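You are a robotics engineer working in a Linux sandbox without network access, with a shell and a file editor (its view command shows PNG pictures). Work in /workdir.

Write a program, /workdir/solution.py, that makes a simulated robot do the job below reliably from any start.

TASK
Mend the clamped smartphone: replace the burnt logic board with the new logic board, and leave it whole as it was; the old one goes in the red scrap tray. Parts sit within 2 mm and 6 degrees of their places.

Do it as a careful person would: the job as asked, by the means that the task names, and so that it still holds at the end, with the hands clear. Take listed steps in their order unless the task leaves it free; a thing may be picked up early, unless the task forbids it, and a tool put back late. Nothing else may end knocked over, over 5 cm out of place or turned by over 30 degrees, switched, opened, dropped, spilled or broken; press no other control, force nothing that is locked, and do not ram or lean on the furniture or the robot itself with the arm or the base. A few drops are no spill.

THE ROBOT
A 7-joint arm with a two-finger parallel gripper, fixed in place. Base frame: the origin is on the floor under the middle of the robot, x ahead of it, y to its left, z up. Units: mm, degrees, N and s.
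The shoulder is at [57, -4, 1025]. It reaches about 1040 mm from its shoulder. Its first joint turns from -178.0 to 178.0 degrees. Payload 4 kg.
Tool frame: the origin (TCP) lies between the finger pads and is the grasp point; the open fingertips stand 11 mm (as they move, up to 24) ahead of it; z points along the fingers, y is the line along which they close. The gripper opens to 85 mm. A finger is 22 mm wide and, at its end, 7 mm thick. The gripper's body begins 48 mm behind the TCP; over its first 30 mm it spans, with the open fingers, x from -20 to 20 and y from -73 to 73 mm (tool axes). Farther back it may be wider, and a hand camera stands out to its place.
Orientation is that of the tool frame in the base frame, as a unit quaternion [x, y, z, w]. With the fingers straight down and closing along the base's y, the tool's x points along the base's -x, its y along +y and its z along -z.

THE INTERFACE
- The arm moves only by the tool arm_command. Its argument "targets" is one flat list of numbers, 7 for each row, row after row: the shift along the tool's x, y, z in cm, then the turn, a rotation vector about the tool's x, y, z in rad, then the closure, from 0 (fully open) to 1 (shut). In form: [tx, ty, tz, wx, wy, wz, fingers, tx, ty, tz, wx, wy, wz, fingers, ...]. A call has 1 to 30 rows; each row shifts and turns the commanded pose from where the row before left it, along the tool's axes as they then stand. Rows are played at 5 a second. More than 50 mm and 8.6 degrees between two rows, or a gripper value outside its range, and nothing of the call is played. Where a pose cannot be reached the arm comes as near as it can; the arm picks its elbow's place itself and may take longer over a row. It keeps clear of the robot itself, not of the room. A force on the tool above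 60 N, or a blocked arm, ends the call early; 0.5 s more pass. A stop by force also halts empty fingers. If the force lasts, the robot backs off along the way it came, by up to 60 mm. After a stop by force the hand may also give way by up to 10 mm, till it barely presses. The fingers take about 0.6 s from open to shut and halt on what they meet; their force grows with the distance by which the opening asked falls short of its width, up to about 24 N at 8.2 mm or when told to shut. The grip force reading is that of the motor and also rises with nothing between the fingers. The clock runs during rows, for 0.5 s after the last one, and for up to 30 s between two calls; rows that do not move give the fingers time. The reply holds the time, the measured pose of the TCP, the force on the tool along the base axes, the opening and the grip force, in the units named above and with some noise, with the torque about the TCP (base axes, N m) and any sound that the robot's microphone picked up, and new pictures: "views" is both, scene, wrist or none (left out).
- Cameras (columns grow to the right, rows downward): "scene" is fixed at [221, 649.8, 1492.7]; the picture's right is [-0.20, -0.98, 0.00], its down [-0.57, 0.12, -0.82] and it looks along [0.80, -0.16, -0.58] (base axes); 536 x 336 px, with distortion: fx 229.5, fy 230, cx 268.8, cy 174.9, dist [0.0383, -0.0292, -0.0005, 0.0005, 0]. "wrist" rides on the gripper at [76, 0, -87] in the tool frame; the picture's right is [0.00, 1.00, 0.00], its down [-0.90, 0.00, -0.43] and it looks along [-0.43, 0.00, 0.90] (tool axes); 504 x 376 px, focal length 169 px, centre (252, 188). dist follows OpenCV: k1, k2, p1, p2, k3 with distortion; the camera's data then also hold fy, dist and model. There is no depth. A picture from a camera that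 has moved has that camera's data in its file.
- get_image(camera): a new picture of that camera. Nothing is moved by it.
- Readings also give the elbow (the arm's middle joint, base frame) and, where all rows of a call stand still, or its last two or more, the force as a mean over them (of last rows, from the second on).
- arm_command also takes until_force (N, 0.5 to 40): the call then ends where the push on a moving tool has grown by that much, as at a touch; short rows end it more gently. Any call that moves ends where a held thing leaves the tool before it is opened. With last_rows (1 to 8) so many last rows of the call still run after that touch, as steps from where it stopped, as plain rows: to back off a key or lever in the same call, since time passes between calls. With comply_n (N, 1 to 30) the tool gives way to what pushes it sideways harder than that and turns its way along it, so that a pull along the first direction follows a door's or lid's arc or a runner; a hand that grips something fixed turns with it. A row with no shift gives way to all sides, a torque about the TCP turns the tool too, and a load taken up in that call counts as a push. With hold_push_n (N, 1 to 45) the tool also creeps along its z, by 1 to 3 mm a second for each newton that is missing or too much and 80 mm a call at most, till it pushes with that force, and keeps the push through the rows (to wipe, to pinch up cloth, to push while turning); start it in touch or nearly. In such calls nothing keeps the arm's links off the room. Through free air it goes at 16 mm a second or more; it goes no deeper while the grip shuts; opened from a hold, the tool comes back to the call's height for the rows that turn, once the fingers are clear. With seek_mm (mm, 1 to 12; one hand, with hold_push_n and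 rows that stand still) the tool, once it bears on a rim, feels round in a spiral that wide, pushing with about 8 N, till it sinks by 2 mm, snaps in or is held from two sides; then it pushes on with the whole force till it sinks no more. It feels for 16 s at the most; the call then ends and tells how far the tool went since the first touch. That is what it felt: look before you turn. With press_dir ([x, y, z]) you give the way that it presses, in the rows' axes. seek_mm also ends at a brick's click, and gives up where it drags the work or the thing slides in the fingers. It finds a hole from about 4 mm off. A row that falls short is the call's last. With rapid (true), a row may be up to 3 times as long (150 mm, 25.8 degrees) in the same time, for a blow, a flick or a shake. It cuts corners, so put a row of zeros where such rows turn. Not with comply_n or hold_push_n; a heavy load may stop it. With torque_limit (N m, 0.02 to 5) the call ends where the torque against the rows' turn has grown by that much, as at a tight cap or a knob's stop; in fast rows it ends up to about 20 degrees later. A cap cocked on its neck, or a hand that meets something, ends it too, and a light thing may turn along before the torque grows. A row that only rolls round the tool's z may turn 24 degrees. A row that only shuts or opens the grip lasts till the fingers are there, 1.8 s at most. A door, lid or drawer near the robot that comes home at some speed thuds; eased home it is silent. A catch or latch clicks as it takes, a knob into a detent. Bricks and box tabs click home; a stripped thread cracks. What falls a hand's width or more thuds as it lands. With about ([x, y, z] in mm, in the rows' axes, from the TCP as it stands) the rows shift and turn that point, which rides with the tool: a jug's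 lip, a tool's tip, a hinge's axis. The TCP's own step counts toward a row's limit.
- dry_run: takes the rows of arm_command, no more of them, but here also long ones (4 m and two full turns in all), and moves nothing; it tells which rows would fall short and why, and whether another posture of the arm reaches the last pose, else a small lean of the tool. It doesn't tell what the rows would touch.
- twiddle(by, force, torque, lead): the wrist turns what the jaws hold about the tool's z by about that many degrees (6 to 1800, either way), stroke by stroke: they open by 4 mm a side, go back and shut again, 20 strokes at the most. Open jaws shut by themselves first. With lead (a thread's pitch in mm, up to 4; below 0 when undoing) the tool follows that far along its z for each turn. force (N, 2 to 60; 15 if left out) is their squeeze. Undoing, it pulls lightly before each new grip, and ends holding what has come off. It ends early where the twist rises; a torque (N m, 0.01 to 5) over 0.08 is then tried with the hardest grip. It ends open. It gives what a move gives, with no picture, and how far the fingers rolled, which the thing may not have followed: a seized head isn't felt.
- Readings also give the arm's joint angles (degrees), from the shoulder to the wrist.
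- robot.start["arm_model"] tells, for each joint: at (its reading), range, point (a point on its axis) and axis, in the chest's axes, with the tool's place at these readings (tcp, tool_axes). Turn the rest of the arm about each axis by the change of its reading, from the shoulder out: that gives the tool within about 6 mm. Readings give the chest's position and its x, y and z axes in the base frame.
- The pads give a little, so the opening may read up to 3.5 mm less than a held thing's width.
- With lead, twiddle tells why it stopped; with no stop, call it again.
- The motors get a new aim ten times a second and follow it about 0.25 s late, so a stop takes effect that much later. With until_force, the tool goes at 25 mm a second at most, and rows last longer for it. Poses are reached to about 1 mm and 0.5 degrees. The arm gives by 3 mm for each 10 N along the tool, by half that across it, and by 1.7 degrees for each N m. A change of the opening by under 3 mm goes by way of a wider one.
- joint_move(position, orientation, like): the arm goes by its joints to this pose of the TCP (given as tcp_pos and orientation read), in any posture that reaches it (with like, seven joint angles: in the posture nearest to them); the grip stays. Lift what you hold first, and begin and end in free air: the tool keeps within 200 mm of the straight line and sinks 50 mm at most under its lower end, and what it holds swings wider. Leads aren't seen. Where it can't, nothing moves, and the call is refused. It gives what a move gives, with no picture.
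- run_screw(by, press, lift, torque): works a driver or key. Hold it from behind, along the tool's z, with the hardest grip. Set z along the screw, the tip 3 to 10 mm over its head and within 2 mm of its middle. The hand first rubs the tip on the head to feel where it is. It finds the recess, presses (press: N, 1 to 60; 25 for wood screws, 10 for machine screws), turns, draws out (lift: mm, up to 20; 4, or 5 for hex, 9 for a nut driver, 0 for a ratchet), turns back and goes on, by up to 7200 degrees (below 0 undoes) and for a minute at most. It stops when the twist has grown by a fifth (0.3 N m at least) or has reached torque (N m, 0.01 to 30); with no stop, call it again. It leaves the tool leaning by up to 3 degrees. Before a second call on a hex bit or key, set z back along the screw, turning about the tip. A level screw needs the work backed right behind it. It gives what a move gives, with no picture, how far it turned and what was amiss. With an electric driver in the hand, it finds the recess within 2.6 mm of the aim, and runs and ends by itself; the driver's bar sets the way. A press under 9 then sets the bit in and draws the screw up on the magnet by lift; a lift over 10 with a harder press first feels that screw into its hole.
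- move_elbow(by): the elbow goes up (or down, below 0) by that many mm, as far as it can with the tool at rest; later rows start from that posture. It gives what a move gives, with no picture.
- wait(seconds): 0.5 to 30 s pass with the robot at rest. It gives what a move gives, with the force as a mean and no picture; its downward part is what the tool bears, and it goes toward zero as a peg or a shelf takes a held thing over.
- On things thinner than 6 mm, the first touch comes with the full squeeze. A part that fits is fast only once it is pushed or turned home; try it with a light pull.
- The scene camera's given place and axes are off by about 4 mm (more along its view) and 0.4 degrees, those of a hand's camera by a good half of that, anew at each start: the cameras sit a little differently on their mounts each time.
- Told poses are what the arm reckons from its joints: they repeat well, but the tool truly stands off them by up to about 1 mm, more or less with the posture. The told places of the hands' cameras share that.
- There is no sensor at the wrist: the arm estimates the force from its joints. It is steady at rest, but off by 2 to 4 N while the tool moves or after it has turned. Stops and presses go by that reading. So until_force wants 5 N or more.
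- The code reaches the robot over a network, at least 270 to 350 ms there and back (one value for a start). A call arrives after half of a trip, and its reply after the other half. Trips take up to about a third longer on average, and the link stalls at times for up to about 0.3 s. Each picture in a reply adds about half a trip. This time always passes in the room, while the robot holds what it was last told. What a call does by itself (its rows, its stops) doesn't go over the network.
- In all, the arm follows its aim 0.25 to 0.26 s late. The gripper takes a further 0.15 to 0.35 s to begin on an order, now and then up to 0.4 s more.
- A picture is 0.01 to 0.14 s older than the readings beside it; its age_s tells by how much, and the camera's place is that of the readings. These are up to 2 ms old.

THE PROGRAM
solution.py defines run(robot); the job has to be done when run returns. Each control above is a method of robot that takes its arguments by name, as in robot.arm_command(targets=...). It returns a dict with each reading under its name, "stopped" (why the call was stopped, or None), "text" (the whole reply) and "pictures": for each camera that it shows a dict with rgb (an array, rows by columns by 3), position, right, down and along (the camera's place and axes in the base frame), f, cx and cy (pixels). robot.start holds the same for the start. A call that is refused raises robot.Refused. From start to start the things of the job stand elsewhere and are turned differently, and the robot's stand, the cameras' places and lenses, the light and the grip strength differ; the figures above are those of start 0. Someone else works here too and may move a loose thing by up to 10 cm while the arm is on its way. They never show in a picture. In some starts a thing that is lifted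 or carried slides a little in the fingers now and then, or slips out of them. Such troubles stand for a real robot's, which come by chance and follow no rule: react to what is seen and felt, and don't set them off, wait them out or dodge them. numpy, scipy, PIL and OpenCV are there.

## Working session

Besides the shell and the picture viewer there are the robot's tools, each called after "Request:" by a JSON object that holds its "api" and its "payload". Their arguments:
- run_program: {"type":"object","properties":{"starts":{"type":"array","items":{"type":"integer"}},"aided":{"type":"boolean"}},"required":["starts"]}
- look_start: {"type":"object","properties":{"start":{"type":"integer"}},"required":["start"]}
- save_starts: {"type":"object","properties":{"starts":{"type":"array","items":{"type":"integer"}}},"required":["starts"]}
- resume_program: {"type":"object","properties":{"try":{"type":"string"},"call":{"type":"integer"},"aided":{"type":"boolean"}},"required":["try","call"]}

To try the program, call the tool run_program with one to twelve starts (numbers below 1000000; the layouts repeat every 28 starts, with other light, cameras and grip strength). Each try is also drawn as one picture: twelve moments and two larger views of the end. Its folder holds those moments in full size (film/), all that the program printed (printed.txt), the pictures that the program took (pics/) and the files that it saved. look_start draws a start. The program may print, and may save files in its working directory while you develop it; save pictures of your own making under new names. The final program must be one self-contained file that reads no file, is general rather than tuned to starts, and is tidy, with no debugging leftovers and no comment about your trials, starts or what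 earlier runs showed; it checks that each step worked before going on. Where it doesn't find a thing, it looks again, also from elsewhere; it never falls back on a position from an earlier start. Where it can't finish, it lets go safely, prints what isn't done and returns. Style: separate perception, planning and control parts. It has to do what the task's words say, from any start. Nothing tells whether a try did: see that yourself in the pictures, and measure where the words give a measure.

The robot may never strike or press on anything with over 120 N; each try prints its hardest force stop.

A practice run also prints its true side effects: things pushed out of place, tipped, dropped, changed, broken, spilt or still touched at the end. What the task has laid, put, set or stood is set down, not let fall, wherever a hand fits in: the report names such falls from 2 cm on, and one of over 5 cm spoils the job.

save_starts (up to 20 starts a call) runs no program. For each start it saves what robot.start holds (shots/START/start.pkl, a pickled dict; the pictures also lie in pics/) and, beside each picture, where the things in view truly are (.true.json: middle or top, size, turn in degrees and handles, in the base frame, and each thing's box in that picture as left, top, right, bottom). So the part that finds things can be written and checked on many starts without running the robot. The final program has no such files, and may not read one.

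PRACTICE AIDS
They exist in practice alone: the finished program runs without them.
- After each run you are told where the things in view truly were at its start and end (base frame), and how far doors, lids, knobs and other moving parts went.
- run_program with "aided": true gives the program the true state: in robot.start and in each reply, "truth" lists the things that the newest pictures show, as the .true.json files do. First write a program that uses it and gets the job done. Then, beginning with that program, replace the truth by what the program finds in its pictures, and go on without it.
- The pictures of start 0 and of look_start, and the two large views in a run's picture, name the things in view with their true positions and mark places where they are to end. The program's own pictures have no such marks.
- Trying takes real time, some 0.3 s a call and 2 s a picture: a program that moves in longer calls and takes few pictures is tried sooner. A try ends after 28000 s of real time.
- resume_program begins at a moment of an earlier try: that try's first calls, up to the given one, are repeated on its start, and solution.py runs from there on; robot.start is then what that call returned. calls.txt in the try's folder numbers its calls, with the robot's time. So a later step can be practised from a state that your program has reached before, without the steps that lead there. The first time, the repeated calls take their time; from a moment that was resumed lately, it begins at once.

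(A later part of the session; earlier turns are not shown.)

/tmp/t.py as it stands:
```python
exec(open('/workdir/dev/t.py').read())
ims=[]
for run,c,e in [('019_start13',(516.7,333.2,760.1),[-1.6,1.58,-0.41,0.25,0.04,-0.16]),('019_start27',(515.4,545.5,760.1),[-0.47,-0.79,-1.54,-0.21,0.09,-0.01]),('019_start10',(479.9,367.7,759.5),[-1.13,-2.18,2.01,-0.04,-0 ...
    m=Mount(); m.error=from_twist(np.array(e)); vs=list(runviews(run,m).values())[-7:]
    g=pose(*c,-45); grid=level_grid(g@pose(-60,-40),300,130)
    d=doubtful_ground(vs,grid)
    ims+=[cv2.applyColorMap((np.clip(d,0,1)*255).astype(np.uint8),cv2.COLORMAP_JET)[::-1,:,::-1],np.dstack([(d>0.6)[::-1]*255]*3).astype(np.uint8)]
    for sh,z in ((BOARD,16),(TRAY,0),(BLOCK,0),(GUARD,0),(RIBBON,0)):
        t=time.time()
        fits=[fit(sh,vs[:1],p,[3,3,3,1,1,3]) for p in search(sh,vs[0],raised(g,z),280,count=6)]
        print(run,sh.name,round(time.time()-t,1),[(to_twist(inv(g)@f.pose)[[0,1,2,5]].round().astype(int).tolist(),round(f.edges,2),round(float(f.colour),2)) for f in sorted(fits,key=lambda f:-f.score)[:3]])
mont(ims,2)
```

```bash
cd /workdir && cat src/f_job.py
```

```text
# =============================================================================
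# Control: the job
# =============================================================================

class Job:
    CARRY_HEIGHT = 36.0
    # Camera places in the clamp's frame, with the hand's yaw and pitch.
    SURVEY = [(0, -110, 250, 90, 25), (-140, -100, 190, 90, 25), (70, -110, 180, 90, 25), (-20, -10, 170, 90, 0),
              (-30, -60, 190, 180, 25), (-190, -20, 160, 180, 0), (-110, -40, 150, 180, -10), (-70, 0, 160, 180, 0)]
    # The same about the last known place of a thing that is looked for.
    LOOKOUTS = [(0, -90, 200, 90, 25), (-110, 0, 180, 180, 0), (10, -10, 190, 90, 0), (-90, -130, 260, 90, 25),
                (40, -170, 260, 90, 25), (-20, 0, 180, 180, 0)]

    def __init__(self, robot):
        self.space = Workspace(robot.start)
        self.arm = Arm(robot, self.space)
        self.parts = self.shell, self.guard, self.ribbon, self.burnt, self.new = phone_parts()
        self.clamp = self.plan = self.tray = self.block = self.held = None
        self.steps = ([(f"take the {p.name} off", p, self.park) for p in (self.shell, self.guard, self.ribbon)]
                      + [("put the burnt logic board in the scrap tray", self.burnt, self.scrap)]
                      + [(f"fit the {p.name}", p, self.install) for p in (self.new, self.ribbon, self.guard, self.shell)])

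    @property
    def bench(self):
        return self.clamp[2, 3]

    def home(self, part):
        return self.clamp @ pose(part.home[0], 0, part.home[1])

    def work(self):
        self.survey(self.find_phone())
        while self.steps:
            text, part, deliver = self.steps[0]
            self.transfer(part, deliver)
            self.steps.pop(0)
            print("done:", text)

    # ---- Getting to know the bench ------------------------------------------

    def find_phone(self):
        """Look around from high up until two pictures agree on where the clamp is."""
        arm, space = self.arm, self.space

        def candidates(view):
            return [f for f in blue_patches(view) if np.linalg.norm(f[:2, 3] - space.shoulder[:2]) < space.span + 60]

        seen = candidates(arm.view())
        azimuth = space.azimuth(seen[0] if seen else arm.tool)
        arm.move(space.pulled_in(at_height(arm.aim, max(arm.aim[2, 3], space.shoulder[2] + 100))))
        arm.unfold(space.lookout(azimuth))
        for turn in (0, 15, -15, 35, 55, -35, -55, 75, 95, -75, -95):
            found = candidates(arm.look(space.lookout(np.clip(azimuth + turn, -150, 150))))
            for frame in found:
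                if any(np.linalg.norm(frame[:3, 3] - other[:3, 3]) < 40 for other in seen):
                    return frame if wrap(heading(frame) - space.azimuth(frame)) < 0 else frame @ pose(yaw=180)
            seen += found
        raise GiveUp("the phone was not found")

    def look_from(self, frame, x, y, z, yaw, pitch):
        """A picture from a camera place given in a level frame on the bench."""
        return self.arm.look(self.space.viewpoint(*apply(frame, [x, y, z]), heading(frame) + yaw, pitch))

    def survey(self, rough):
        """Calibrate the camera, and find the clamp, the tray, the new board and bare bench."""
        first = self.look_from(rough, *self.SURVEY[0])
        shell = best_of(fit(SHELL, [first], guess, (5, 5, 15, 0.01, 0.01, 3), reaches=(7, 5, 3, 2, 1.5))
                        for z in (5, 20, 35) for guess in search(SHELL, first, raised(rough, z), 45, count=2))
        if shell is None:
            raise GiveUp("the phone's shell was not recognised")
        lift = self.shell.home[1]
        rough = pose(*shell.pose[:3, 3] - [0, 0, lift], heading(rough))
        views = [first] + [self.look_from(rough, *place) for place in self.SURVEY[1:]]
        bench = calibrate(views, rough)
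        if bench is None:
            raise GiveUp("the camera could not be calibrated")
        shell = best_of(fit(SHELL, views, levelled(shell.pose, bench + lift) @ pose(yaw=yaw), LYING, reaches=(7, 5, 3, 2, 1.5))
                        for yaw in (0, 180))
        if shell is None:
            raise GiveUp("the phone's shell was not recognised")
        felt = self.touch_shell(shell.pose)
        calibrate(views, raised(felt, -lift), felt=True)
        self.clamp = raised(fit(SHELL, views, felt, LYING).pose, -lift)
        for part in self.parts[:4]:
            part.place = self.home(part)

        self.tray = self.spot_in(views, TRAY, 0, 90)
        self.new.place = self.spot_in(views, BOARD, BLOCK.size[2], 180)
        self.block = self.spot_in(views, BLOCK, 0, 90, self.new.place, 60, needed=False)
        self.plan = BenchPlan(self.clamp, self.tray, views)

    def spot_in(self, views, shape, height, turn, around=None, radius=280, needed=True):
        """Find a thing in the survey's pictures, or else in new ones."""
        around = levelled(self.clamp if around is None else around, self.bench + height)
        slack = LYING_AT_ANY_HEIGHT if height else LYING
        for view in views[:4]:
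            fits = [fit(shape, [view], guess, slack) for guess in search(shape, view, around, radius, turn)]
            found = best_of(fit(shape, views, f.pose, slack) for f in fits if f.good and f.colour > 0.15)
            if found:
                return found.pose
        return self.look_for(shape, around, radius) if needed else None

    def touch_shell(self, seen):
        """Feel the top of the shell.  Returns its pose, at the height that the hand reckons."""
        arm = self.arm
        top = seen[2, 3] + SHELL.size[2]
        above = pointing_down(*apply(seen, [20, 0, 0])[:2], top + fingertip(10) + 6, heading(seen) + 180)
        arm.move(raised(above, 20), opening=10, rest=2)
        for _ in range(3):
            arm.move(above, step=8)
            if arm.feel_down(16) and abs(arm.lowest - top) < 3.5:
                felt = raised(seen, arm.lowest - top)
                arm.ease()
                arm.lift(25)
                return felt
        raise GiveUp("the phone is not at the height at which it was seen")

    def look_for(self, shape, around, radius=130, turn=180, avoid=()):
        """Search for a thing about its last known place, from one viewpoint after another."""
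        self.rise(70)
        self.arm.asked_opening = FULL_OPENING
        frame = pose(*around[:2, 3], self.bench, self.space.azimuth(around) - 90)
        heights = (0,) if shape is TRAY else (0, 12, 24)
        views, fits, best = [], [], None
        for place in self.LOOKOUTS:
            views.append(self.look_from(frame, *place))
            checked = [fit(shape, views[-3:], f.pose, ANYHOW, reaches=(8, 6, 4, 3, 2, 1.5)) for f in fits]
            best = best_of(checked + ([best] if best else []))
            if best and best.edges > 0.72 and best.colour > 0.15:
                break
            guesses = [g for z in heights for g in search(shape, views[-1], levelled(around, self.bench + z), radius, turn, 3)]
            fits += [fit(shape, views[-1:], g, ANYHOW) for g in guesses if all(apart(g, other) > 25 for other in avoid)]
            fits = sorted((f for f in fits if f.edges > 0.45), key=lambda f: -f.score)[:5]
        if best is None:
            raise GiveUp(f"the {shape.name} was not found")
        return best.pose

    def find_again(self, part):
        """Search for a lost part.  Returns whether it lies where it was thought to."""
        twin = [p.place for p in self.parts if p.shape is part.shape and p is not part]
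        found = self.settled(part, self.look_for(part.shape, part.place, turn=100, avoid=twin))
        unmoved = apart(found, part.place) < 2.5 and abs(found[2, 3] - part.place[2, 3]) < 1.5
        part.place, part.lost = found, False
        return unmoved

    def settled(self, part, frame):
        """A seen pose, made level and put on the surface that it nearly lies on."""
        if tilt(frame) > (8 if frame[2, 3] < self.bench + 1.2 else 3.5):
            return frame
        levels = self.bench + np.array([0, TRAY_FLOOR, BLOCK.face, BLOCK.size[2], part.home[1]])
        nearest = levels[np.argmin(abs(levels - max(frame[2, 3], self.bench)))]
        return levelled(frame, nearest if frame[2, 3] < self.bench or abs(nearest - frame[2, 3]) < 1.5 else None)

    def in_seat(self, part):
        offset = to_twist(inv(self.home(part)) @ part.place)
        return np.all(abs(offset) < [2.5, 2.5, 1.5, 3, 3, 4])

    def on_bench(self, part):
        return abs(part.place[2, 3] - self.bench) < 1.5 and tilt(part.place) < 1

    def in_tray(self, part):
        return np.all(abs((inv(self.tray) @ part.place)[:3, 3]) < [30, 40, 12])

    def footprints(self, except_for):
        """The pose and size of all that is known to stand on the bench."""
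        things = [(self.clamp, CLAMP_SIZE), (self.tray, TRAY.size), (self.block, BLOCK.size)]
        things += [(part.place, part.shape.size) for part in self.parts if part is not except_for]
        return [(frame, size) for frame, size in things if frame is not None]

    def solids(self, except_for):
        """The blocks that the hand must keep out of, the bench among them."""
        blocks = [(raised(self.clamp, -100), (2000, 2000, 100))]
        for frame, solids in ((self.clamp, CLAMP_SOLIDS), (self.tray, TRAY_SOLIDS), (self.block, BLOCK_SOLIDS)):
            blocks += [(frame @ pose(*solid[:2]), solid[2:]) for solid in solids if frame is not None]
        return blocks + [(p.place, (*p.shape.size[:2], p.shape.face)) for p in self.parts if p is not except_for]

    # ---- Picking up ---------------------------------------------------------

    def transfer(self, part, deliver):
        """Pick a part up and deliver it, beginning anew after each setback."""
        failed = []
        for _ in range(12):
            try:
                if part.lost:
                    self.find_again(part)
                    if self.has_arrived(part, deliver):
                        return
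                grip = self.sight(part, failed)
                failed.append(grip)
                self.pick(part, grip)
                failed.clear()
                if deliver != self.install or (grip in part.fitting and tilt(part.place) < 1):
                    return deliver(part)
                self.park(part)
            except Setback as setback:
                print(f"{part.name}: {setback}")
                self.recover(part)
        raise GiveUp(f"the {part.name} could not be handled")

    def has_arrived(self, part, deliver):
        """Whether a part that left the fingers early is, all the same, where it was to go."""
        if deliver == self.install:
            return self.in_seat(part) and self.arm.sounds[-1:] == ["snap"]
        return self.in_tray(part) if deliver == self.scrap else self.on_bench(part)

    def recover(self, part):
        """Get the hand empty and clear after a setback."""
        for _ in range(3):
            if self.held and self.holds(part):
                try:
                    self.rise(self.CARRY_HEIGHT)
                    return self.park(part)
                except Setback as setback:
                    print(f"{part.name}: {setback}")
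        if self.held and self.holds(part):
            raise GiveUp(f"the {part.name} could not be set down")
        if self.held:
            part.place, part.lost = levelled(self.arm.tool @ part.in_hand, self.bench), True
            self.held = None
        self.rise(55)

    def rise(self, height):
        """Lift the hand until the fingertips are at least this high over the bench."""
        missing = self.bench + height - self.arm.lowest
        if missing > 2:
            self.arm.move(self.space.pulled_in(raised(self.arm.aim, missing), 5), step=15)

    def holds(self, part):
        return abs(self.arm.opening - part.held_by.width) < 2.5

    def choose_grip(self, part, failed):
        """The first grip that is in reach, leaves the hand clear, and has not just failed."""
        if self.in_seat(part):
            grips = [grip for grip in part.fitting if self.space.allows(raised(grip.tool(part.place), 25), 6)]
        else:
            solids = self.solids(part)
            grips = [grip for grip in part.grips() if self.space.allows(raised(grip.tool(part.place), 25), 15)]
            grips.sort(key=lambda grip: max(0.7, grip.overlap(part.place, solids)))
        if not grips:
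            raise GiveUp(f"the {part.name} is out of reach")
        return min(grips, key=lambda grip: failed.count(grip) // 2)

    def sight(self, part, failed):
        """Hover over a part and see where it lies just now.  Returns the grip to use."""
        arm, confirmed = self.arm, False
        for _ in range(4):
            grip = self.choose_grip(part, failed)
            target = grip.tool(part.place)
            hover = self.space.pulled_in(raised(target, 20, part.place[:3, 2]), 5)
            if apart(hover, arm.aim) > 15:
                self.rise(45)
                high = raised(hover, max(0, self.bench + 45 - lowest_point(hover, grip.width)))
                arm.move(self.space.pulled_in(high, 5), opening=grip.opening)
            seen = fit(part.shape, [arm.look(hover, step=15, opening=grip.opening)], part.place, LYING)
            if seen.good and apart(seen.pose, part.place) < 3.5:
                part.place = seen.pose
                return grip
            if confirmed:
                return grip
            confirmed = self.find_again(part)
        raise Setback("it does not stay where it was seen")

    def reach_for(self, part, grip):
        """Bring the open fingers down beside the part; by touch, where they are to reach the ground."""
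        arm = self.arm
        target, up = grip.tool(part.place), part.place[:3, 2]
        clearance = max(2.0, part.shape.size[2] - grip.z - grip.advance + 1.5)
        arm.home_in(raised(target, clearance, up), step=8)
        if self.on_bench(part) or (self.in_seat(part) and grip.z < 0):
            touched = arm.feel_down(arm.lowest - part.place[2, 3] + 7)
            if not touched or arm.lowest - part.place[2, 3] > 1.8:
                raise Setback("the fingers did not come down on the ground beside it")
            if self.on_bench(part):
                part.place = at_height(part.place, arm.lowest)
            arm.ease(grip.advance + max(grip.z, 0.0))
        elif arm.feel_down(clearance, up=up):
            if arm.above(target, up) > part.shape.face - grip.z - 1.0:
                raise Setback("the fingers landed on something")
            arm.ease(grip.advance, up)
        elif abs(arm.above(target, up)) > 0.5:
            arm.home_in(target, tolerance=0.6)

    def pick(self, part, grip):
        arm = self.arm
        self.reach_for(part, grip)
        part.held_by = grip
        arm.set_opening(grip.squeeze, picture=True)
        if not self.holds(part):
            opening = arm.opening
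            arm.set_opening(grip.opening)
            raise Setback(f"the fingers closed to {opening:.1f} mm")
        view = arm.view()
        gripped = fit(part.shape, [view], part.place, LYING)
        if gripped.good:
            part.place = gripped.pose
        if self.in_seat(part) and part.seat is None:
            part.seat = part.place
        part.in_hand, part.looks = inv(arm.tool) @ part.place, as_seen(part.shape, view, part.place)
        self.held = part
        if not arm.lift(9, step=1.5, until_force=14):
            self.let_go(part)
            raise Setback("it does not come free")
        self.rise(self.CARRY_HEIGHT)
        self.carry(part, arm.tool @ part.in_hand)

    # ---- Carrying and putting down ------------------------------------------

    def tool_for(self, part, frame):
        """The tool pose that holds the part at this pose, or as nearly level as the hand may lean."""
        tool = frame @ inv(part.in_hand)
        pitch = np.degrees(np.arcsin(np.clip(tool[2, 0], -1, 1)))
        excess = pitch - np.clip(pitch, -28, 45)
        pivot = tool @ pose(0, 0, fingertip(part.held_by.width))
        return pivot @ pose(pitch=-excess) @ inv(pivot) @ tool

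    def carry(self, part, frame):
        """Carry the held part, level and low, to a place over this pose; then look at how it is held."""
        target = self.tool_for(part, levelled(frame, max(self.bench + self.CARRY_HEIGHT, frame[2, 3])))
        self.arm.move(self.space.pulled_in(target, 4), step=14, turn=5, rest=1, picture=True)
        self.check_hold(part)

    def check_hold(self, part):
        """Update the part's pose in the hand from the newest picture."""
        arm = self.arm
        if not self.holds(part):
            raise Setback("it is no longer between the fingers")
        part.in_hand = inv(arm.tool) @ follow(part.looks, arm.view(), arm.tool @ part.in_hand, part.held_by.x)

    def underside(self, part):
        """Height of the lowest point of the held part and the fingertips."""
        length, width = part.shape.size[:2]
        corners = [[x * length / 2, y * width / 2, 0] for x in (-1, 1) for y in (-1, 1)]
        return min(apply(self.arm.tool @ part.in_hand, corners)[:, 2].min(), self.arm.lowest)

    def lower_onto(self, part, level):
        """Lower the held part until it bears.  Returns whether it does so at the given level."""
        arm = self.arm
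        bears = arm.feel_down(max(1.0, self.underside(part) - level - 5), step=2.5) or arm.feel_down(12)
        return bears and self.underside(part) - level < 3.0

    def let_go(self, part):
        """Open the fingers, rise, and see where the part has stayed."""
        arm = self.arm
        part.place = self.settled(part, arm.tool @ part.in_hand)
        self.held = None
        arm.ease()
        arm.set_opening(part.held_by.opening)
        arm.lift(8, step=3)
        seen = fit(part.shape, [arm.look(self.space.pulled_in(raised(arm.aim, 14), 4), step=8)], part.place, LYING)
        if seen.good:
            part.place = seen.pose
        else:
            self.find_again(part)

    def park(self, part):
        for _ in range(4):
            spot = self.plan.free_spot(part, self.footprints(part), self.space)
            self.carry(part, spot)
            if self.lower_onto(part, self.bench):
                return self.let_go(part)
            self.plan.rule_out(spot, part.shape.size)
            self.rise(self.CARRY_HEIGHT)
        raise GiveUp(f"the {part.name} could not be set down")

    def spot_in_tray(self, part):
        """A pose for the part on the tray's floor, as far toward the clamp and the robot as the fingers allow."""
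        toward = np.sign(inv(self.tray)[:2, :3] @ self.clamp[:3, :3] @ [-1, -0.7, 0])
        for yaw in (0, 15, 30, 45, 60, 75, 90, -30, -60, -90, -120):
            spot = pose(*self.tray[:2, 3], self.bench + TRAY_FLOOR, heading(self.clamp) + yaw)
            turn = abs(inv(self.tray) @ spot)[:2, :2]
            across = pose(yaw=part.held_by.yaw)[:2, :2]
            extent = np.maximum(turn @ part.shape.size[:2], turn @ abs(across) @ [30, part.held_by.opening + 16])
            shift = toward * np.maximum((np.array(TRAY.size[:2]) - extent) / 2 - 16, 0)
            spot = self.tray @ pose(*shift) @ inv(self.tray) @ spot
            if self.space.allows(raised(self.tool_for(part, spot), 30)):
                return spot
        raise GiveUp("the scrap tray is out of reach")

    def scrap(self, part):
        spot = self.spot_in_tray(part)
        self.carry(part, spot)
        seen = fit(TRAY, [self.arm.view()], self.tray, LYING)
        there = seen.edges > 0.5 and seen.colour > 0.3 and apart(seen.pose, self.tray) < 5
        if not (there and self.lower_onto(part, spot[2, 3])):
            self.recover(part)
            self.tray = levelled(self.look_for(TRAY, self.tray, turn=90), self.bench)
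            raise Setback("the tray was not where it had been seen")
        self.let_go(part)
        if not self.in_tray(part):
            raise Setback("it did not stay in the tray")

    # ---- Fitting ------------------------------------------------------------

    def install(self, part):
        """Put the held part into its seat, trying small shifts where it does not go in."""
        arm = self.arm
        seat = self.burnt.seat if part is self.new else part.seat
        seat = self.home(part) if seat is None else seat
        height = CLAMP_SIZE[2] + 1.5 - part.home[1] if part is self.shell else 7.0
        self.carry(part, seat)
        for x, y in ((0, 0), (0, 0), (-0.8, 0), (0.8, 0), (0, 0.8), (0, -0.8), (-1.5, 0), (1.5, 0)):
            above = raised(seat @ pose(x, y), height)
            slide = part.held_by.tool(np.eye(4)) @ part.in_hand
            if abs(slide[0, 3]) > 3.5 or abs(slide[2, 3]) > 2.0 or tilt(slide) > 6:
                raise Setback("it sits askew in the fingers")
            arm.look(self.tool_for(part, above), step=5)
            self.check_hold(part)
            arm.home_in(self.tool_for(part, above))
            if self.push_home(part, seat, height):
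                self.let_go(part)
                if not self.in_seat(part) or (part.snaps and arm.sounds[-1] == "pop"):
                    raise Setback("it did not stay in its seat")
                return
        raise Setback("it does not go into its seat")

    def push_home(self, part, seat, height):
        """Lower the part from over its seat and press it in.  Returns whether it went home."""
        arm = self.arm
        arm.sounds.clear()
        arm.feel_down(height + 6)
        if part.snaps and "snap" not in arm.sounds:
            arm.lift(-3, step=1, rest=1)
        if part.snaps and "snap" in arm.sounds:
            return True
        arm.ease(rest=1, picture=True)
        self.check_hold(part)
        offset = inv(seat) @ arm.tool @ part.in_hand
        return not part.snaps and offset[2, 3] < 2.0 and tilt(offset) < 4

    # ---- Ending -------------------------------------------------------------

    def withdraw(self):
        """Set down what is still held, and take the hand clear."""
        arm = self.arm
        if self.held and self.holds(self.held):
            try:
                self.rise(self.CARRY_HEIGHT)
                self.park(self.held)
            except (Setback, GiveUp):
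                arm.feel_down(45, step=2)
                arm.set_opening(self.held.held_by.opening)
        arm.move(self.space.pulled_in(raised(arm.aim, 110)), step=20)
        arm.set_opening(FULL_OPENING)


def run(robot):
    job = Job(robot)
    try:
        job.work()
    except (GiveUp, Setback, robot.Refused) as reason:
        print("stopped:", reason)
        print("not done:", "; ".join(text for text, _, _ in job.steps))
    try:
        job.withdraw()
    except (Setback, robot.Refused) as reason:
        print("the hand could not be withdrawn:", reason)
```

```bash
cd /workdir && cat dev/log.py dev/sum.py dev/show.sh dev/t.py dev/build.sh dev/slides.py; ls runs; dev/build.sh dev/log.py
```

```text
# ---- development logging
import pickle as _pk, sys as _sys, time as _time
np.set_printoptions(suppress=True,precision=1,linewidth=200)
_L=open('log.txt','w'); _S={'n':0,'job':None}; _R=[]
def _log(*a): print(*a,file=_L,flush=True)
def _rel(T):
    j=_S['job']
    return to_twist(T if j is None or j.clamp is None else inv(j.clamp)@T)
def _where():
    f=_sys._getframe(2); out=[]
    while f and len(out)<3:
        if f.f_code.co_name not in ('move','lift','look','<genexpr>','<listcomp>','w','best_of'): out.append(f.f_code.co_name)
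        f=f.f_back
    return '<'.join(out[:2])
_take=Arm.take
def _take2(self,reply):
    _take(self,reply); j=_S['job']; C=np.eye(4) if j is None or j.clamp is None else j.clamp
    T=inv(C)@self.tool; tipc=apply(T,[0,0,fingertip(self.opening)])
    heard=[l for l in reply['text'].splitlines() if l.startswith('heard')]
    s=f"#{_S['n']} t{reply['t']} {_where()} tip{tipc[:2]} low{self.lowest-C[2,3]:.1f} y{heading(T):.0f} p{np.degrees(np.arcsin(T[2,0])):.1f} w{self.opening} F{np.round(reply['ft_force']).astype(int)} {(reply['stopped'] or '')[:60]} {heard or ''}"
    if 'pictures' in reply and 'wrist' in reply['pictures']:
        p=reply['pictures']['wrist']; s+=f" PIC off{np.array(p['position'])-apply(self.tool,CAMERA_IN_TOOL)}"
        _R.append((_S['n'],{k:v for k,v in p.items() if k!='rgb'},self.tool.copy(),self.opening,self.mount.error.copy(),C.copy(),reply.get('truth')))
        _pk.dump(_R,open('views.pkl','wb'))
        for t in reply.get('truth') or []:
            if j and j.held and t['name']==j.held.name and 'centre' in t: s+=f" TRUE{apply(inv(self.tool@j.held.in_hand),t['centre'])-[0,0,j.held.shape.size[2]/2+0]} {wrap(t['yaw']-heading(self.tool@j.held.in_hand)):.0f} tilt{t.get('tilt')}/{tilt(self.tool@j.held.in_hand):.0f}"
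    _log(s); _S['n']+=1
Arm.take=_take2
_fit=fit
def fit(shape,views,guess,slack,*a,**k):
    f=_fit(shape,views,guess,slack,*a,**k)
    if (f.edges>0.6 and 'start' not in k) or 'start' not in k and slack is not ANYHOW: _log(f"      fit {shape.name[-6:]} {_where()} n{len(views)} {_rel(f.pose)} d{to_twist(inv(guess)@f.pose)} e{f.edges:.2f} c{f.colour:.2f} s{f.seen:.2f}")
    return f
_init=Job.__init__
def _init2(self,robot): _init(self,robot); _S['job']=self
Job.__init__=_init2
_ch=Job.check_hold
def _ch2(self,part):
    _ch(self,part); _log('      in hand vs nominal',to_twist(part.held_by.tool(np.eye(4))@part.in_hand))
Job.check_hold=_ch2
_sv=Job.survey
def _sv2(self,r):
    _sv(self,r); _log('      mount',to_twist(self.arm.mount.error).round(2).tolist(),'clamp',to_twist(self.clamp))
Job.survey=_sv2
_print=print
def print(*a,**k):
    _print(*a,**k)
    if 'file' not in k: _print('***',*a,file=_L,flush=True)
_cg=Job.choose_grip
def _cg2(self,part,failed):
    g=_cg(self,part,failed); _log('      grip',part.name,_rel(part.place),(g.x,g.z,g.pitch,g.yaw),'overlap %.1f'%g.overlap(part.place,self.solids(part))); return g
Job.choose_grip=_cg2
import sys,re,glob
for pat in sys.argv[1:]:
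  for d in sorted(glob.glob(f'/workdir/runs/{pat}*'),key=lambda s:(s.split('_start')[0],int(s.split('start')[1]))):
    L=open(d+'/log.txt').read().splitlines(); out=[]; n=0; push=0; cur=[]; low=1
    for l in L:
        if l.startswith('#'):
            n=int(l.split()[0][1:]); t=l.split()[1]
            if 'install<' in l and 'PIC' in l and 'let_go' not in l: push+=1
            if 'set_opening<let_go' in l: cur.append('@'+','.join(str(round(float(x))) for x in re.search(r'tip\[([^]]*)\]',l).group(1).split()))
            if 'look_from<look_for' in l: cur.append('L')
        elif 'in hand' in l:
            v=[float(x) for x in re.search(r'\[(.*)\]',l).group(1).split()]
            if abs(v[0])>1.5 or abs(v[1])>1.2 or abs(v[2])>1.3 or max(map(abs,v[3:]))>2:
                s=f'H{v}'.replace(' ','')
                if not any(c.split(':')[-1][:4]==s[:4] for c in cur): cur.append(f'#{n}:'+s)
        elif l.startswith('*** done'):
            out.append(l.split()[-2 if l.endswith('off') else -1][:5]+(f'x{push}' if push>1 else '')+' '+' '.join(c for c in cur if not (c[0]=='@' and push and c is cur[-1]))); push=0; cur=[]
        elif l.startswith('***'): cur.append(f'#{n}!'+l[4:70])
    print(d.split('/')[-1],t,' | '.join(o.strip() for o in out),' '.join(cur))
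#!/bin/bash
# usage: show.sh run from to
awk -v a="$2" -v b="$3" '/^#/{n=substr($1,2)+0} n>=a&&n<=b' /workdir/runs/$1/log.txt | sed 's/stopped in row \([0-9]*\): the force on the tool changed by as much a\?/TOUCH\1/; s/PIC off\[[^]]*\]//; s/<_ch2//; s/<_sv2//; s/  */ /g; s/\[ /[/g; s/-0\.\([] ]\)/0\1/g; s/\.\([] ]\)/\1/g' | cut -c1-170
"""offline helpers"""
import sys,pickle,json,glob,time,os
_src=''.join(open(f).read() for f in sorted(glob.glob('/workdir/src/*.py')))
exec(compile(_src,'src','exec'))
np.set_printoptions(suppress=True,precision=2,linewidth=170)
CAMT=np.eye(4); CAMT[:3,:3]=np.column_stack([[0,1,0],[-0.9026,0,-0.4305],[-0.4305,0,0.9026]]); CAMT[:3,3]=[76,0,-87]
def mkview(pic,opening,mount,tool=None):
    v=View(pic,np.eye(4),0,mount) if tool is None else None
    return View(pic,v.told@inv(CAMT) if tool is None else tool,opening,mount)
def lv(f,opening,mount):
    r=pickle.load(open(f if f.endswith('pkl') else f'/workdir/runs/{f}.pkl','rb')); v=mkview(r['pictures']['wrist'],opening,mount); v.truth=r.get('truth'); v.name=f; return v
def draw(view,items,scale=3,crop=None,mask=True):
    im=cv2.resize(view.rgb,None,fx=scale,fy=scale,interpolation=cv2.INTER_CUBIC)
    if mask:
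        for c in cv2.findContours(cv2.resize(view.clear,None,fx=scale,fy=scale,interpolation=cv2.INTER_NEAREST),cv2.RETR_LIST,cv2.CHAIN_APPROX_SIMPLE)[0]: cv2.polylines(im,[c],True,(0,255,255),1)
    allp=[]
    for shape,fr in items:
        m=edge_matches(shape,fr,view,1.5); P,off,st,vis=shape.points,m.offset,m.strength,m.visible
        px=view.project(apply(fr,P)); allp.append(px)
        for p,o,s,w in zip(px,off,st,vis):
            if w: cv2.circle(im,tuple(np.round(((p+0.5)*scale-0.5)*4).astype(int)),5,(0,255,0) if abs(o)<0.9 and s>0.5 else (255,0,255),-1,cv2.LINE_AA,2)
    if crop and allp:
        c=np.concatenate(allp); c=(c.min(0)+c.max(0))/2*scale; h=crop//2
        im=cv2.copyMakeBorder(im,h,h,h,h,cv2.BORDER_CONSTANT); x,y=np.clip(c.astype(int),0,[im.shape[1]-2*h,im.shape[0]-2*h]); im=im[y:y+2*h,x:x+2*h]
    return im
def mont(ims,cols,out='/tmp/m1.png'):
    h=max(i.shape[0] for i in ims); w=max(i.shape[1] for i in ims)
    rows=-(-len(ims)//cols); M=np.zeros((h*rows,w*cols,3),np.uint8)
    for k,i in enumerate(ims): M[(k//cols)*h:(k//cols)*h+i.shape[0],(k%cols)*w:(k%cols)*w+i.shape[1]]=i
    cv2.imwrite(out,M[:,:,::-1])
def fs(f): return f'{to_twist(f.pose)} e{f.edges:.2f} c{f.colour:.2f} s{f.seen:.2f}'
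M0=Mount(); M0.error=from_twist(np.array([0.595,0.55,-3.65,-0.026,0.074,-0.09]))
def runviews(run,mount,openings=None):
    out={}
    for f in sorted(glob.glob(f'/workdir/runs/{run}/pics/*_wrist.png')):
        pic=json.load(open(f[:-3]+'json')); pic['rgb']=cv2.imread(f)[:,:,::-1].copy(); n=int(os.path.basename(f).split('_')[0])
        v=mkview(pic,(openings or {}).get(n,85),mount); v.name=n; v.pic=pic; out[n]=v
    return out
def logviews(run):
    """views of a logged run, by call number"""
    R=pickle.load(open(f'/workdir/runs/{run}/views.pkl','rb')); files=sorted(glob.glob(f'/workdir/runs/{run}/pics/*_wrist.png')); out={}
    m=Mount(); m.error=R[-1][4]
    for (n,p,tool,op,me,C,tr),f in zip(R,files):
        p=dict(p); p['rgb']=cv2.imread(f)[:,:,::-1].copy(); v=View(p,tool,op,m); v.truth=tr; v.name=n; v.opening=op; out[n]=v
    return out,R[-1][5]
#!/bin/bash
cd /workdir; cat src/*.py "$@" > solution.py
exec(open('/workdir/dev/t.py').read())
names=['back shell','board guard','ribbon connector','burnt logic board','new logic board']
for pat in sys.argv[1:]:
  for d in sorted(glob.glob(f'/workdir/runs/{pat}*')):
    R=pickle.load(open(d+'/views.pkl','rb')); L={int(l.split()[0][1:]):l for l in open(d+'/log.txt') if l.startswith('#')}
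    ref=None; out=[]
    for n,p,tool,op,me,C,tr in R:
        l=L[n]
        if 'set_opening<pick' in l:
            c=[(np.linalg.norm(np.array(t['centre'])-apply(tool,[0,0,22])),t) for t in tr or [] if t['name'] in names and abs(op-t['size'][1])<3]
            ref=None
            if c:
                t=min(c,key=lambda a:a[0])[1]; ref=(t['name'],apply(inv(tool),t['centre']),t['yaw']-heading(tool),t['tilt'])
        elif ref and 'TRUE' in l:
            for t in tr:
                if t['name']==ref[0]:
                    dd=apply(inv(tool),t['centre'])-ref[1]
                    if np.linalg.norm(dd)>1.7 or t['tilt']>2: out.append(f"#{n} {ref[0][-5:]} {dd.round(1)} tilt{t['tilt']}")
    print(d.split('/')[-1],'; '.join(out))
002_start1
004_start0
005_start0
006_start0
007_start0
008_start0
009_start0
010_start0
011_start0
012_start0
013_start0
014_start0
015_start0
016_start0
017_start0
018_start0
019_start10
019_start13
019_start24
019_start27
020_start0
021_start0
022_start1
022_start2
022_start22
022_start27
022_start3
022_start4
023_start0
024_start27
024_start3
024_start5
024_start6
```

Request:
{"api": "run_program", "payload": {"starts": [27,3,6,7], "aided": true}}

```text
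start 27: the program ran to its end; ended at 1756 s after 1041 calls; force stops 0; side effects: none; picture: runs/025_start27/film.png
truly, at the start (base frame, mm): new logic board middle [358.0, 651.0, 779.0], turned -41.0 degrees; back shell middle [516.0, 545.0, 784.0], turned -45.0 degrees; red scrap tray top [627.0, 412.0, 764.0], turned -45.0 degrees
truly, at the end (base frame, mm): new logic board middle [544.0, 517.0, 782.0], turned -45.0 degrees; ribbon connector middle [534.0, 390.0, 761.0], turned -46.0 degrees; board guard middle [386.0, 556.0, 762.0], turned -45.0 degrees; back shell middle [453.0, 484.0, 764.0], turned -45.0 degrees; burnt logic board middle [617.0, 420.0, 767.0], turned -45.0 degrees; red scrap tray top [627.0, 413.0, 764.0], turned -45.0 degrees; red scrap tray middle [627.0, 413.0, 769.0], turned -45.0 degrees; ribbed rest middle [599.0, 599.0, 768.0], turned -45.0 degrees; board change leaflet middle [893.0, 260.0, 893.0], turned -45.0 degrees; soldering iron middle [796.0, 634.0, 785.0], turned 45.0 degrees; iron rest middle [788.0, 626.0, 776.0], turned -45.0 degrees; soldering iron cord middle [629.0, 702.0, 765.0]; blue repair board middle [865.0, 544.0, 765.0], turned -36.0 degrees; small block rest middle [358.0, 651.0, 768.0], turned -41.0 degrees; soldering tile middle [891.0, 524.0, 761.0], turned -45.0 degrees; reworked board middle [916.0, 499.0, 764.0], turned -52.0 degrees
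truly, parts that move: top pedestal drawer slides from 0 (shut) to 455 (open) mm: 0 at the start, 0 to 0 on the way, 0 at the end
done: take the back shell off
done: take the board guard off
ribbon connector: it slipped out of the fingers
done: take the ribbon connector off
done: put the burnt logic board in the scrap tray
done: fit the new logic board
ribbon connector: it does not go into its seat
ribbon connector: it does not go into its seat
ribbon connector: it sits askew in the fingers
ribbon connector: it does not go into its seat
ribbon connector: it does not go into its seat
ribbon connector: it sits askew in the fingers
ribbon connector: it slipped out of the fingers
ribbon connector: it does not go into its seat
ribbon connector: it does not go into its seat
ribbon connector: it does not go into its seat
ribbon connector: it does not go into its seat
stopped: the ribbon connector could not be handled
not done: fit the ribbon connector; fit the board guard; fit the back shell

start 3: the program ran to its end; ended at 374 s after 203 calls; force stops 0; side effects: none; picture: runs/025_start3/film.png
truly, at the start (base frame, mm): new logic board middle [494.0, 513.0, 779.0], turned -46.0 degrees; back shell middle [551.0, 368.0, 784.0], turned -45.0 degrees; red scrap tray top [662.0, 236.0, 764.0], turned -45.0 degrees; small block rest middle [494.0, 513.0, 768.0], turned -46.0 degrees
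truly, at the end (base frame, mm): back shell middle [551.0, 368.0, 784.0], turned -45.0 degrees; burnt logic board middle [652.0, 242.0, 767.0], turned -45.0 degrees; red scrap tray top [663.0, 236.0, 764.0], turned -45.0 degrees; ribbed rest middle [634.0, 422.0, 768.0], turned -45.0 degrees; small block rest middle [494.0, 513.0, 768.0], turned -46.0 degrees; red scrap tray middle [663.0, 236.0, 769.0], turned -45.0 degrees; data cable USB plug middle [590.0, 547.0, 764.0], turned -45.0 degrees; soldering iron cord middle [664.0, 526.0, 765.0]; soldering iron middle [831.0, 457.0, 785.0], turned 45.0 degrees; soldering station middle [652.0, 636.0, 783.0], turned -45.0 degrees; sim tray middle [578.0, 643.0, 761.0], turned -124.0 degrees; iron rest middle [824.0, 449.0, 776.0], turned -45.0 degrees; soldering station dial middle [613.0, 672.0, 780.0], turned to 0.0 degrees (shut 0.0, open 140.0); stencil pouch middle [607.0, 693.0, 761.0], turned -134.0 degrees; gasket card middle [549.0, 709.0, 769.0], turned -132.0 degrees; connector strip middle [525.0, 708.0, 766.0], turned -42.0 degrees
truly, parts that move: soldering station dial turns from 0 (shut) to 140 (open) degrees: 0 at the start, 0 to 0 on the way, 0 at the end
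done: take the back shell off
done: take the board guard off
done: take the ribbon connector off
done: put the burnt logic board in the scrap tray
done: fit the new logic board
done: fit the ribbon connector
done: fit the board guard
done: fit the back shell

start 6: the program ran to its end; ended at 533 s after 284 calls; force stops 0; side effects: none; picture: runs/025_start6/film.png
truly, at the start (base frame, mm): new logic board middle [470.0, 537.0, 779.0], turned -69.0 degrees; back shell middle [552.0, 368.0, 784.0], turned -45.0 degrees; red scrap tray top [663.0, 235.0, 764.0], turned -45.0 degrees; small block rest middle [470.0, 537.0, 768.0], turned -69.0 degrees
truly, at the end (base frame, mm): back shell middle [552.0, 368.0, 784.0], turned -45.0 degrees; burnt logic board middle [653.0, 243.0, 767.0], turned -46.0 degrees; red scrap tray top [663.0, 235.0, 764.0], turned -45.0 degrees; ribbed rest middle [634.0, 422.0, 768.0], turned -45.0 degrees; red scrap tray middle [663.0, 235.0, 769.0], turned -45.0 degrees; data cable USB plug middle [591.0, 546.0, 764.0], turned -45.0 degrees; small block rest middle [470.0, 537.0, 768.0], turned -69.0 degrees; soldering iron cord middle [664.0, 525.0, 765.0]; soldering iron middle [832.0, 457.0, 785.0], turned 45.0 degrees; soldering station middle [652.0, 636.0, 783.0], turned -45.0 degrees; sim tray middle [578.0, 643.0, 761.0], turned -124.0 degrees; iron rest middle [824.0, 449.0, 776.0], turned -45.0 degrees; soldering station dial middle [613.0, 672.0, 780.0], turned to 0.0 degrees (shut 0.0, open 140.0); stencil pouch middle [608.0, 692.0, 761.0], turned -134.0 degrees; blue repair board middle [900.0, 367.0, 765.0], turned -36.0 degrees; soldering tile middle [926.0, 346.0, 761.0], turned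 -45.0 degrees
truly, parts that move: soldering station dial turns from 0 (shut) to 140 (open) degrees: 0 at the start, 0 to 0 on the way, 0 at the end
done: take the back shell off
done: take the board guard off
done: take the ribbon connector off
done: put the burnt logic board in the scrap tray
done: fit the new logic board
done: fit the ribbon connector
board guard: the fingers did not come down on the ground beside it
board guard: the fingers did not come down on the ground beside it
board guard: the fingers did not come down on the ground beside it
board guard: the fingers did not come down on the ground beside it
board guard: the fingers did not come down on the ground beside it
board guard: the fingers did not come down on the ground beside it
board guard: the fingers did not come down on the ground beside it
board guard: the fingers did not come down on the ground beside it
done: fit the board guard
done: fit the back shell

start 7: the program ran to its end; ended at 375 s after 204 calls; force stops 0; side effects: none; picture: runs/025_start7/film.png
truly, at the start (base frame, mm): new logic board middle [358.0, 601.0, 779.0], turned -51.0 degrees; back shell middle [516.0, 474.0, 784.0], turned -45.0 degrees; red scrap tray top [627.0, 342.0, 764.0], turned -45.0 degrees; small block rest middle [358.0, 601.0, 768.0], turned -51.0 degrees
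truly, at the end (base frame, mm): back shell middle [516.0, 474.0, 784.0], turned -45.0 degrees; burnt logic board middle [614.0, 345.0, 767.0], turned -45.0 degrees; red scrap tray top [627.0, 341.0, 764.0], turned -45.0 degrees; ribbed rest middle [599.0, 528.0, 768.0], turned -45.0 degrees; red scrap tray middle [627.0, 341.0, 769.0], turned -45.0 degrees; data cable USB plug middle [555.0, 653.0, 764.0], turned -45.0 degrees; soldering iron cord middle [629.0, 631.0, 765.0]; small block rest middle [358.0, 601.0, 768.0], turned -51.0 degrees; soldering iron middle [796.0, 563.0, 785.0], turned 45.0 degrees; soldering station middle [617.0, 742.0, 783.0], turned -45.0 degrees; sim tray middle [543.0, 749.0, 761.0], turned -124.0 degrees; iron rest middle [788.0, 555.0, 776.0], turned -45.0 degrees; stencil pouch middle [572.0, 799.0, 761.0], turned -134.0 degrees; soldering tile middle [891.0, 453.0, 761.0], turned -45.0 degrees; glass dish middle [849.0, 707.0, 776.0], turned -45.0 degrees; data cable middle [359.0, 844.0, 762.0]
truly, parts that move: hot plate dial turns from 0 (shut) to 140 (open) degrees: 0 at the start, 0 to 0 on the way, 0 at the end
done: take the back shell off
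done: take the board guard off
done: take the ribbon connector off
done: put the burnt logic board in the scrap tray
done: fit the new logic board
done: fit the ribbon connector
done: fit the board guard
done: fit the back shell
```

```bash
cd /workdir && python3 dev/sum.py 025 | cut -c1-2500; grep -n '^\*\*\*' runs/025_start27/log.txt | head -20
```

```text
025_start3 t373.6 shell @-180,-38 | guard @89,-88 | conne #71:H[1.7,0.1,-6.6,0.2,-9.2,0.0] @31,-90 | tray @162,-18 | board | conne | guard | shell 
025_start6 t532.5 shell @-181,-51 | guard @91,-87 | conne @32,-66 | tray @163,-17 | board | conne | guard L L #159!board guard: the fingers did not come down on the ground beside it #167!board guard: the fingers did not come down on the ground beside it #175!board guard: the fingers did not come down on the ground beside it #183!board guard: the fingers did not come down on the ground beside it #191!board guard: the fingers did not come down on the ground beside it #199!board guard: the fingers did not come down on the ground beside it #204!board guard: the fingers did not come down on the ground beside it #212!board guard: the fingers did not come down on the ground beside it @87,-93 | shell 
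025_start7 t375.3 shell @-2,-86 | guard @-94,-85 | conne @163,-98 | tray @163,-21 | board | conne | guard | shell 
025_start27 t1756.1 shell @0,-88 | guard @-96,-85 | conne #74!ribbon connector: it slipped out of the fingers L L | tray @163,-18 | board @82,-96 #225!ribbon connector: it does not go into its seat @167,-96 #316!ribbon connector: it does not go into its seat @166,-96 #374:H[-1.2,0.1,2.1,-0.1,4.9,0.5] #382:H[-0.4,0.1,3.5,0.0,6.5,0.2] #382!ribbon connector: it sits askew in the fingers @167,-96 #476!ribbon connector: it does not go into its seat @167,-97 #567!ribbon connector: it does not go into its seat @167,-97 #640!ribbon connector: it sits askew in the fingers #642!ribbon connector: it slipped out of the fingers L L @166,-97 #753!ribbon connector: it does not go into its seat @166,-97 #845!ribbon connector: it does not go into its seat @168,-97 #936!ribbon connector: it does not go into its seat @168,-96 #1030!ribbon connector: it does not go into its seat @167,-97 #1039!stopped: the ribbon connector could not be handled #1039!not done: fit the ribbon connector; fit the board guard; fit the b
78:*** done: take the back shell off
107:*** done: take the board guard off
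128:*** ribbon connector: it slipped out of the fingers
140:*** done: take the ribbon connector off
171:*** done: put the burnt logic board in the scrap tray
212:*** done: fit the new logic board
358:*** ribbon connector: it does not go into its seat
492:*** ribbon connector: it does not go into its seat
589:*** ribbon connector: it sits askew in the fingers
726:*** ribbon connector: it does not go into its seat
860:*** ribbon connector: it does not go into its seat
968:*** ribbon connector: it sits askew in the fingers
971:*** ribbon connector: it slipped out of the fingers
1139:*** ribbon connector: it does not go into its seat
1274:*** ribbon connector: it does not go into its seat
1408:*** ribbon connector: it does not go into its seat
1545:*** ribbon connector: it does not go into its seat
1558:*** stopped: the ribbon connector could not be handled
1559:*** not done: fit the ribbon connector; fit the board guard; fit the back shell
```

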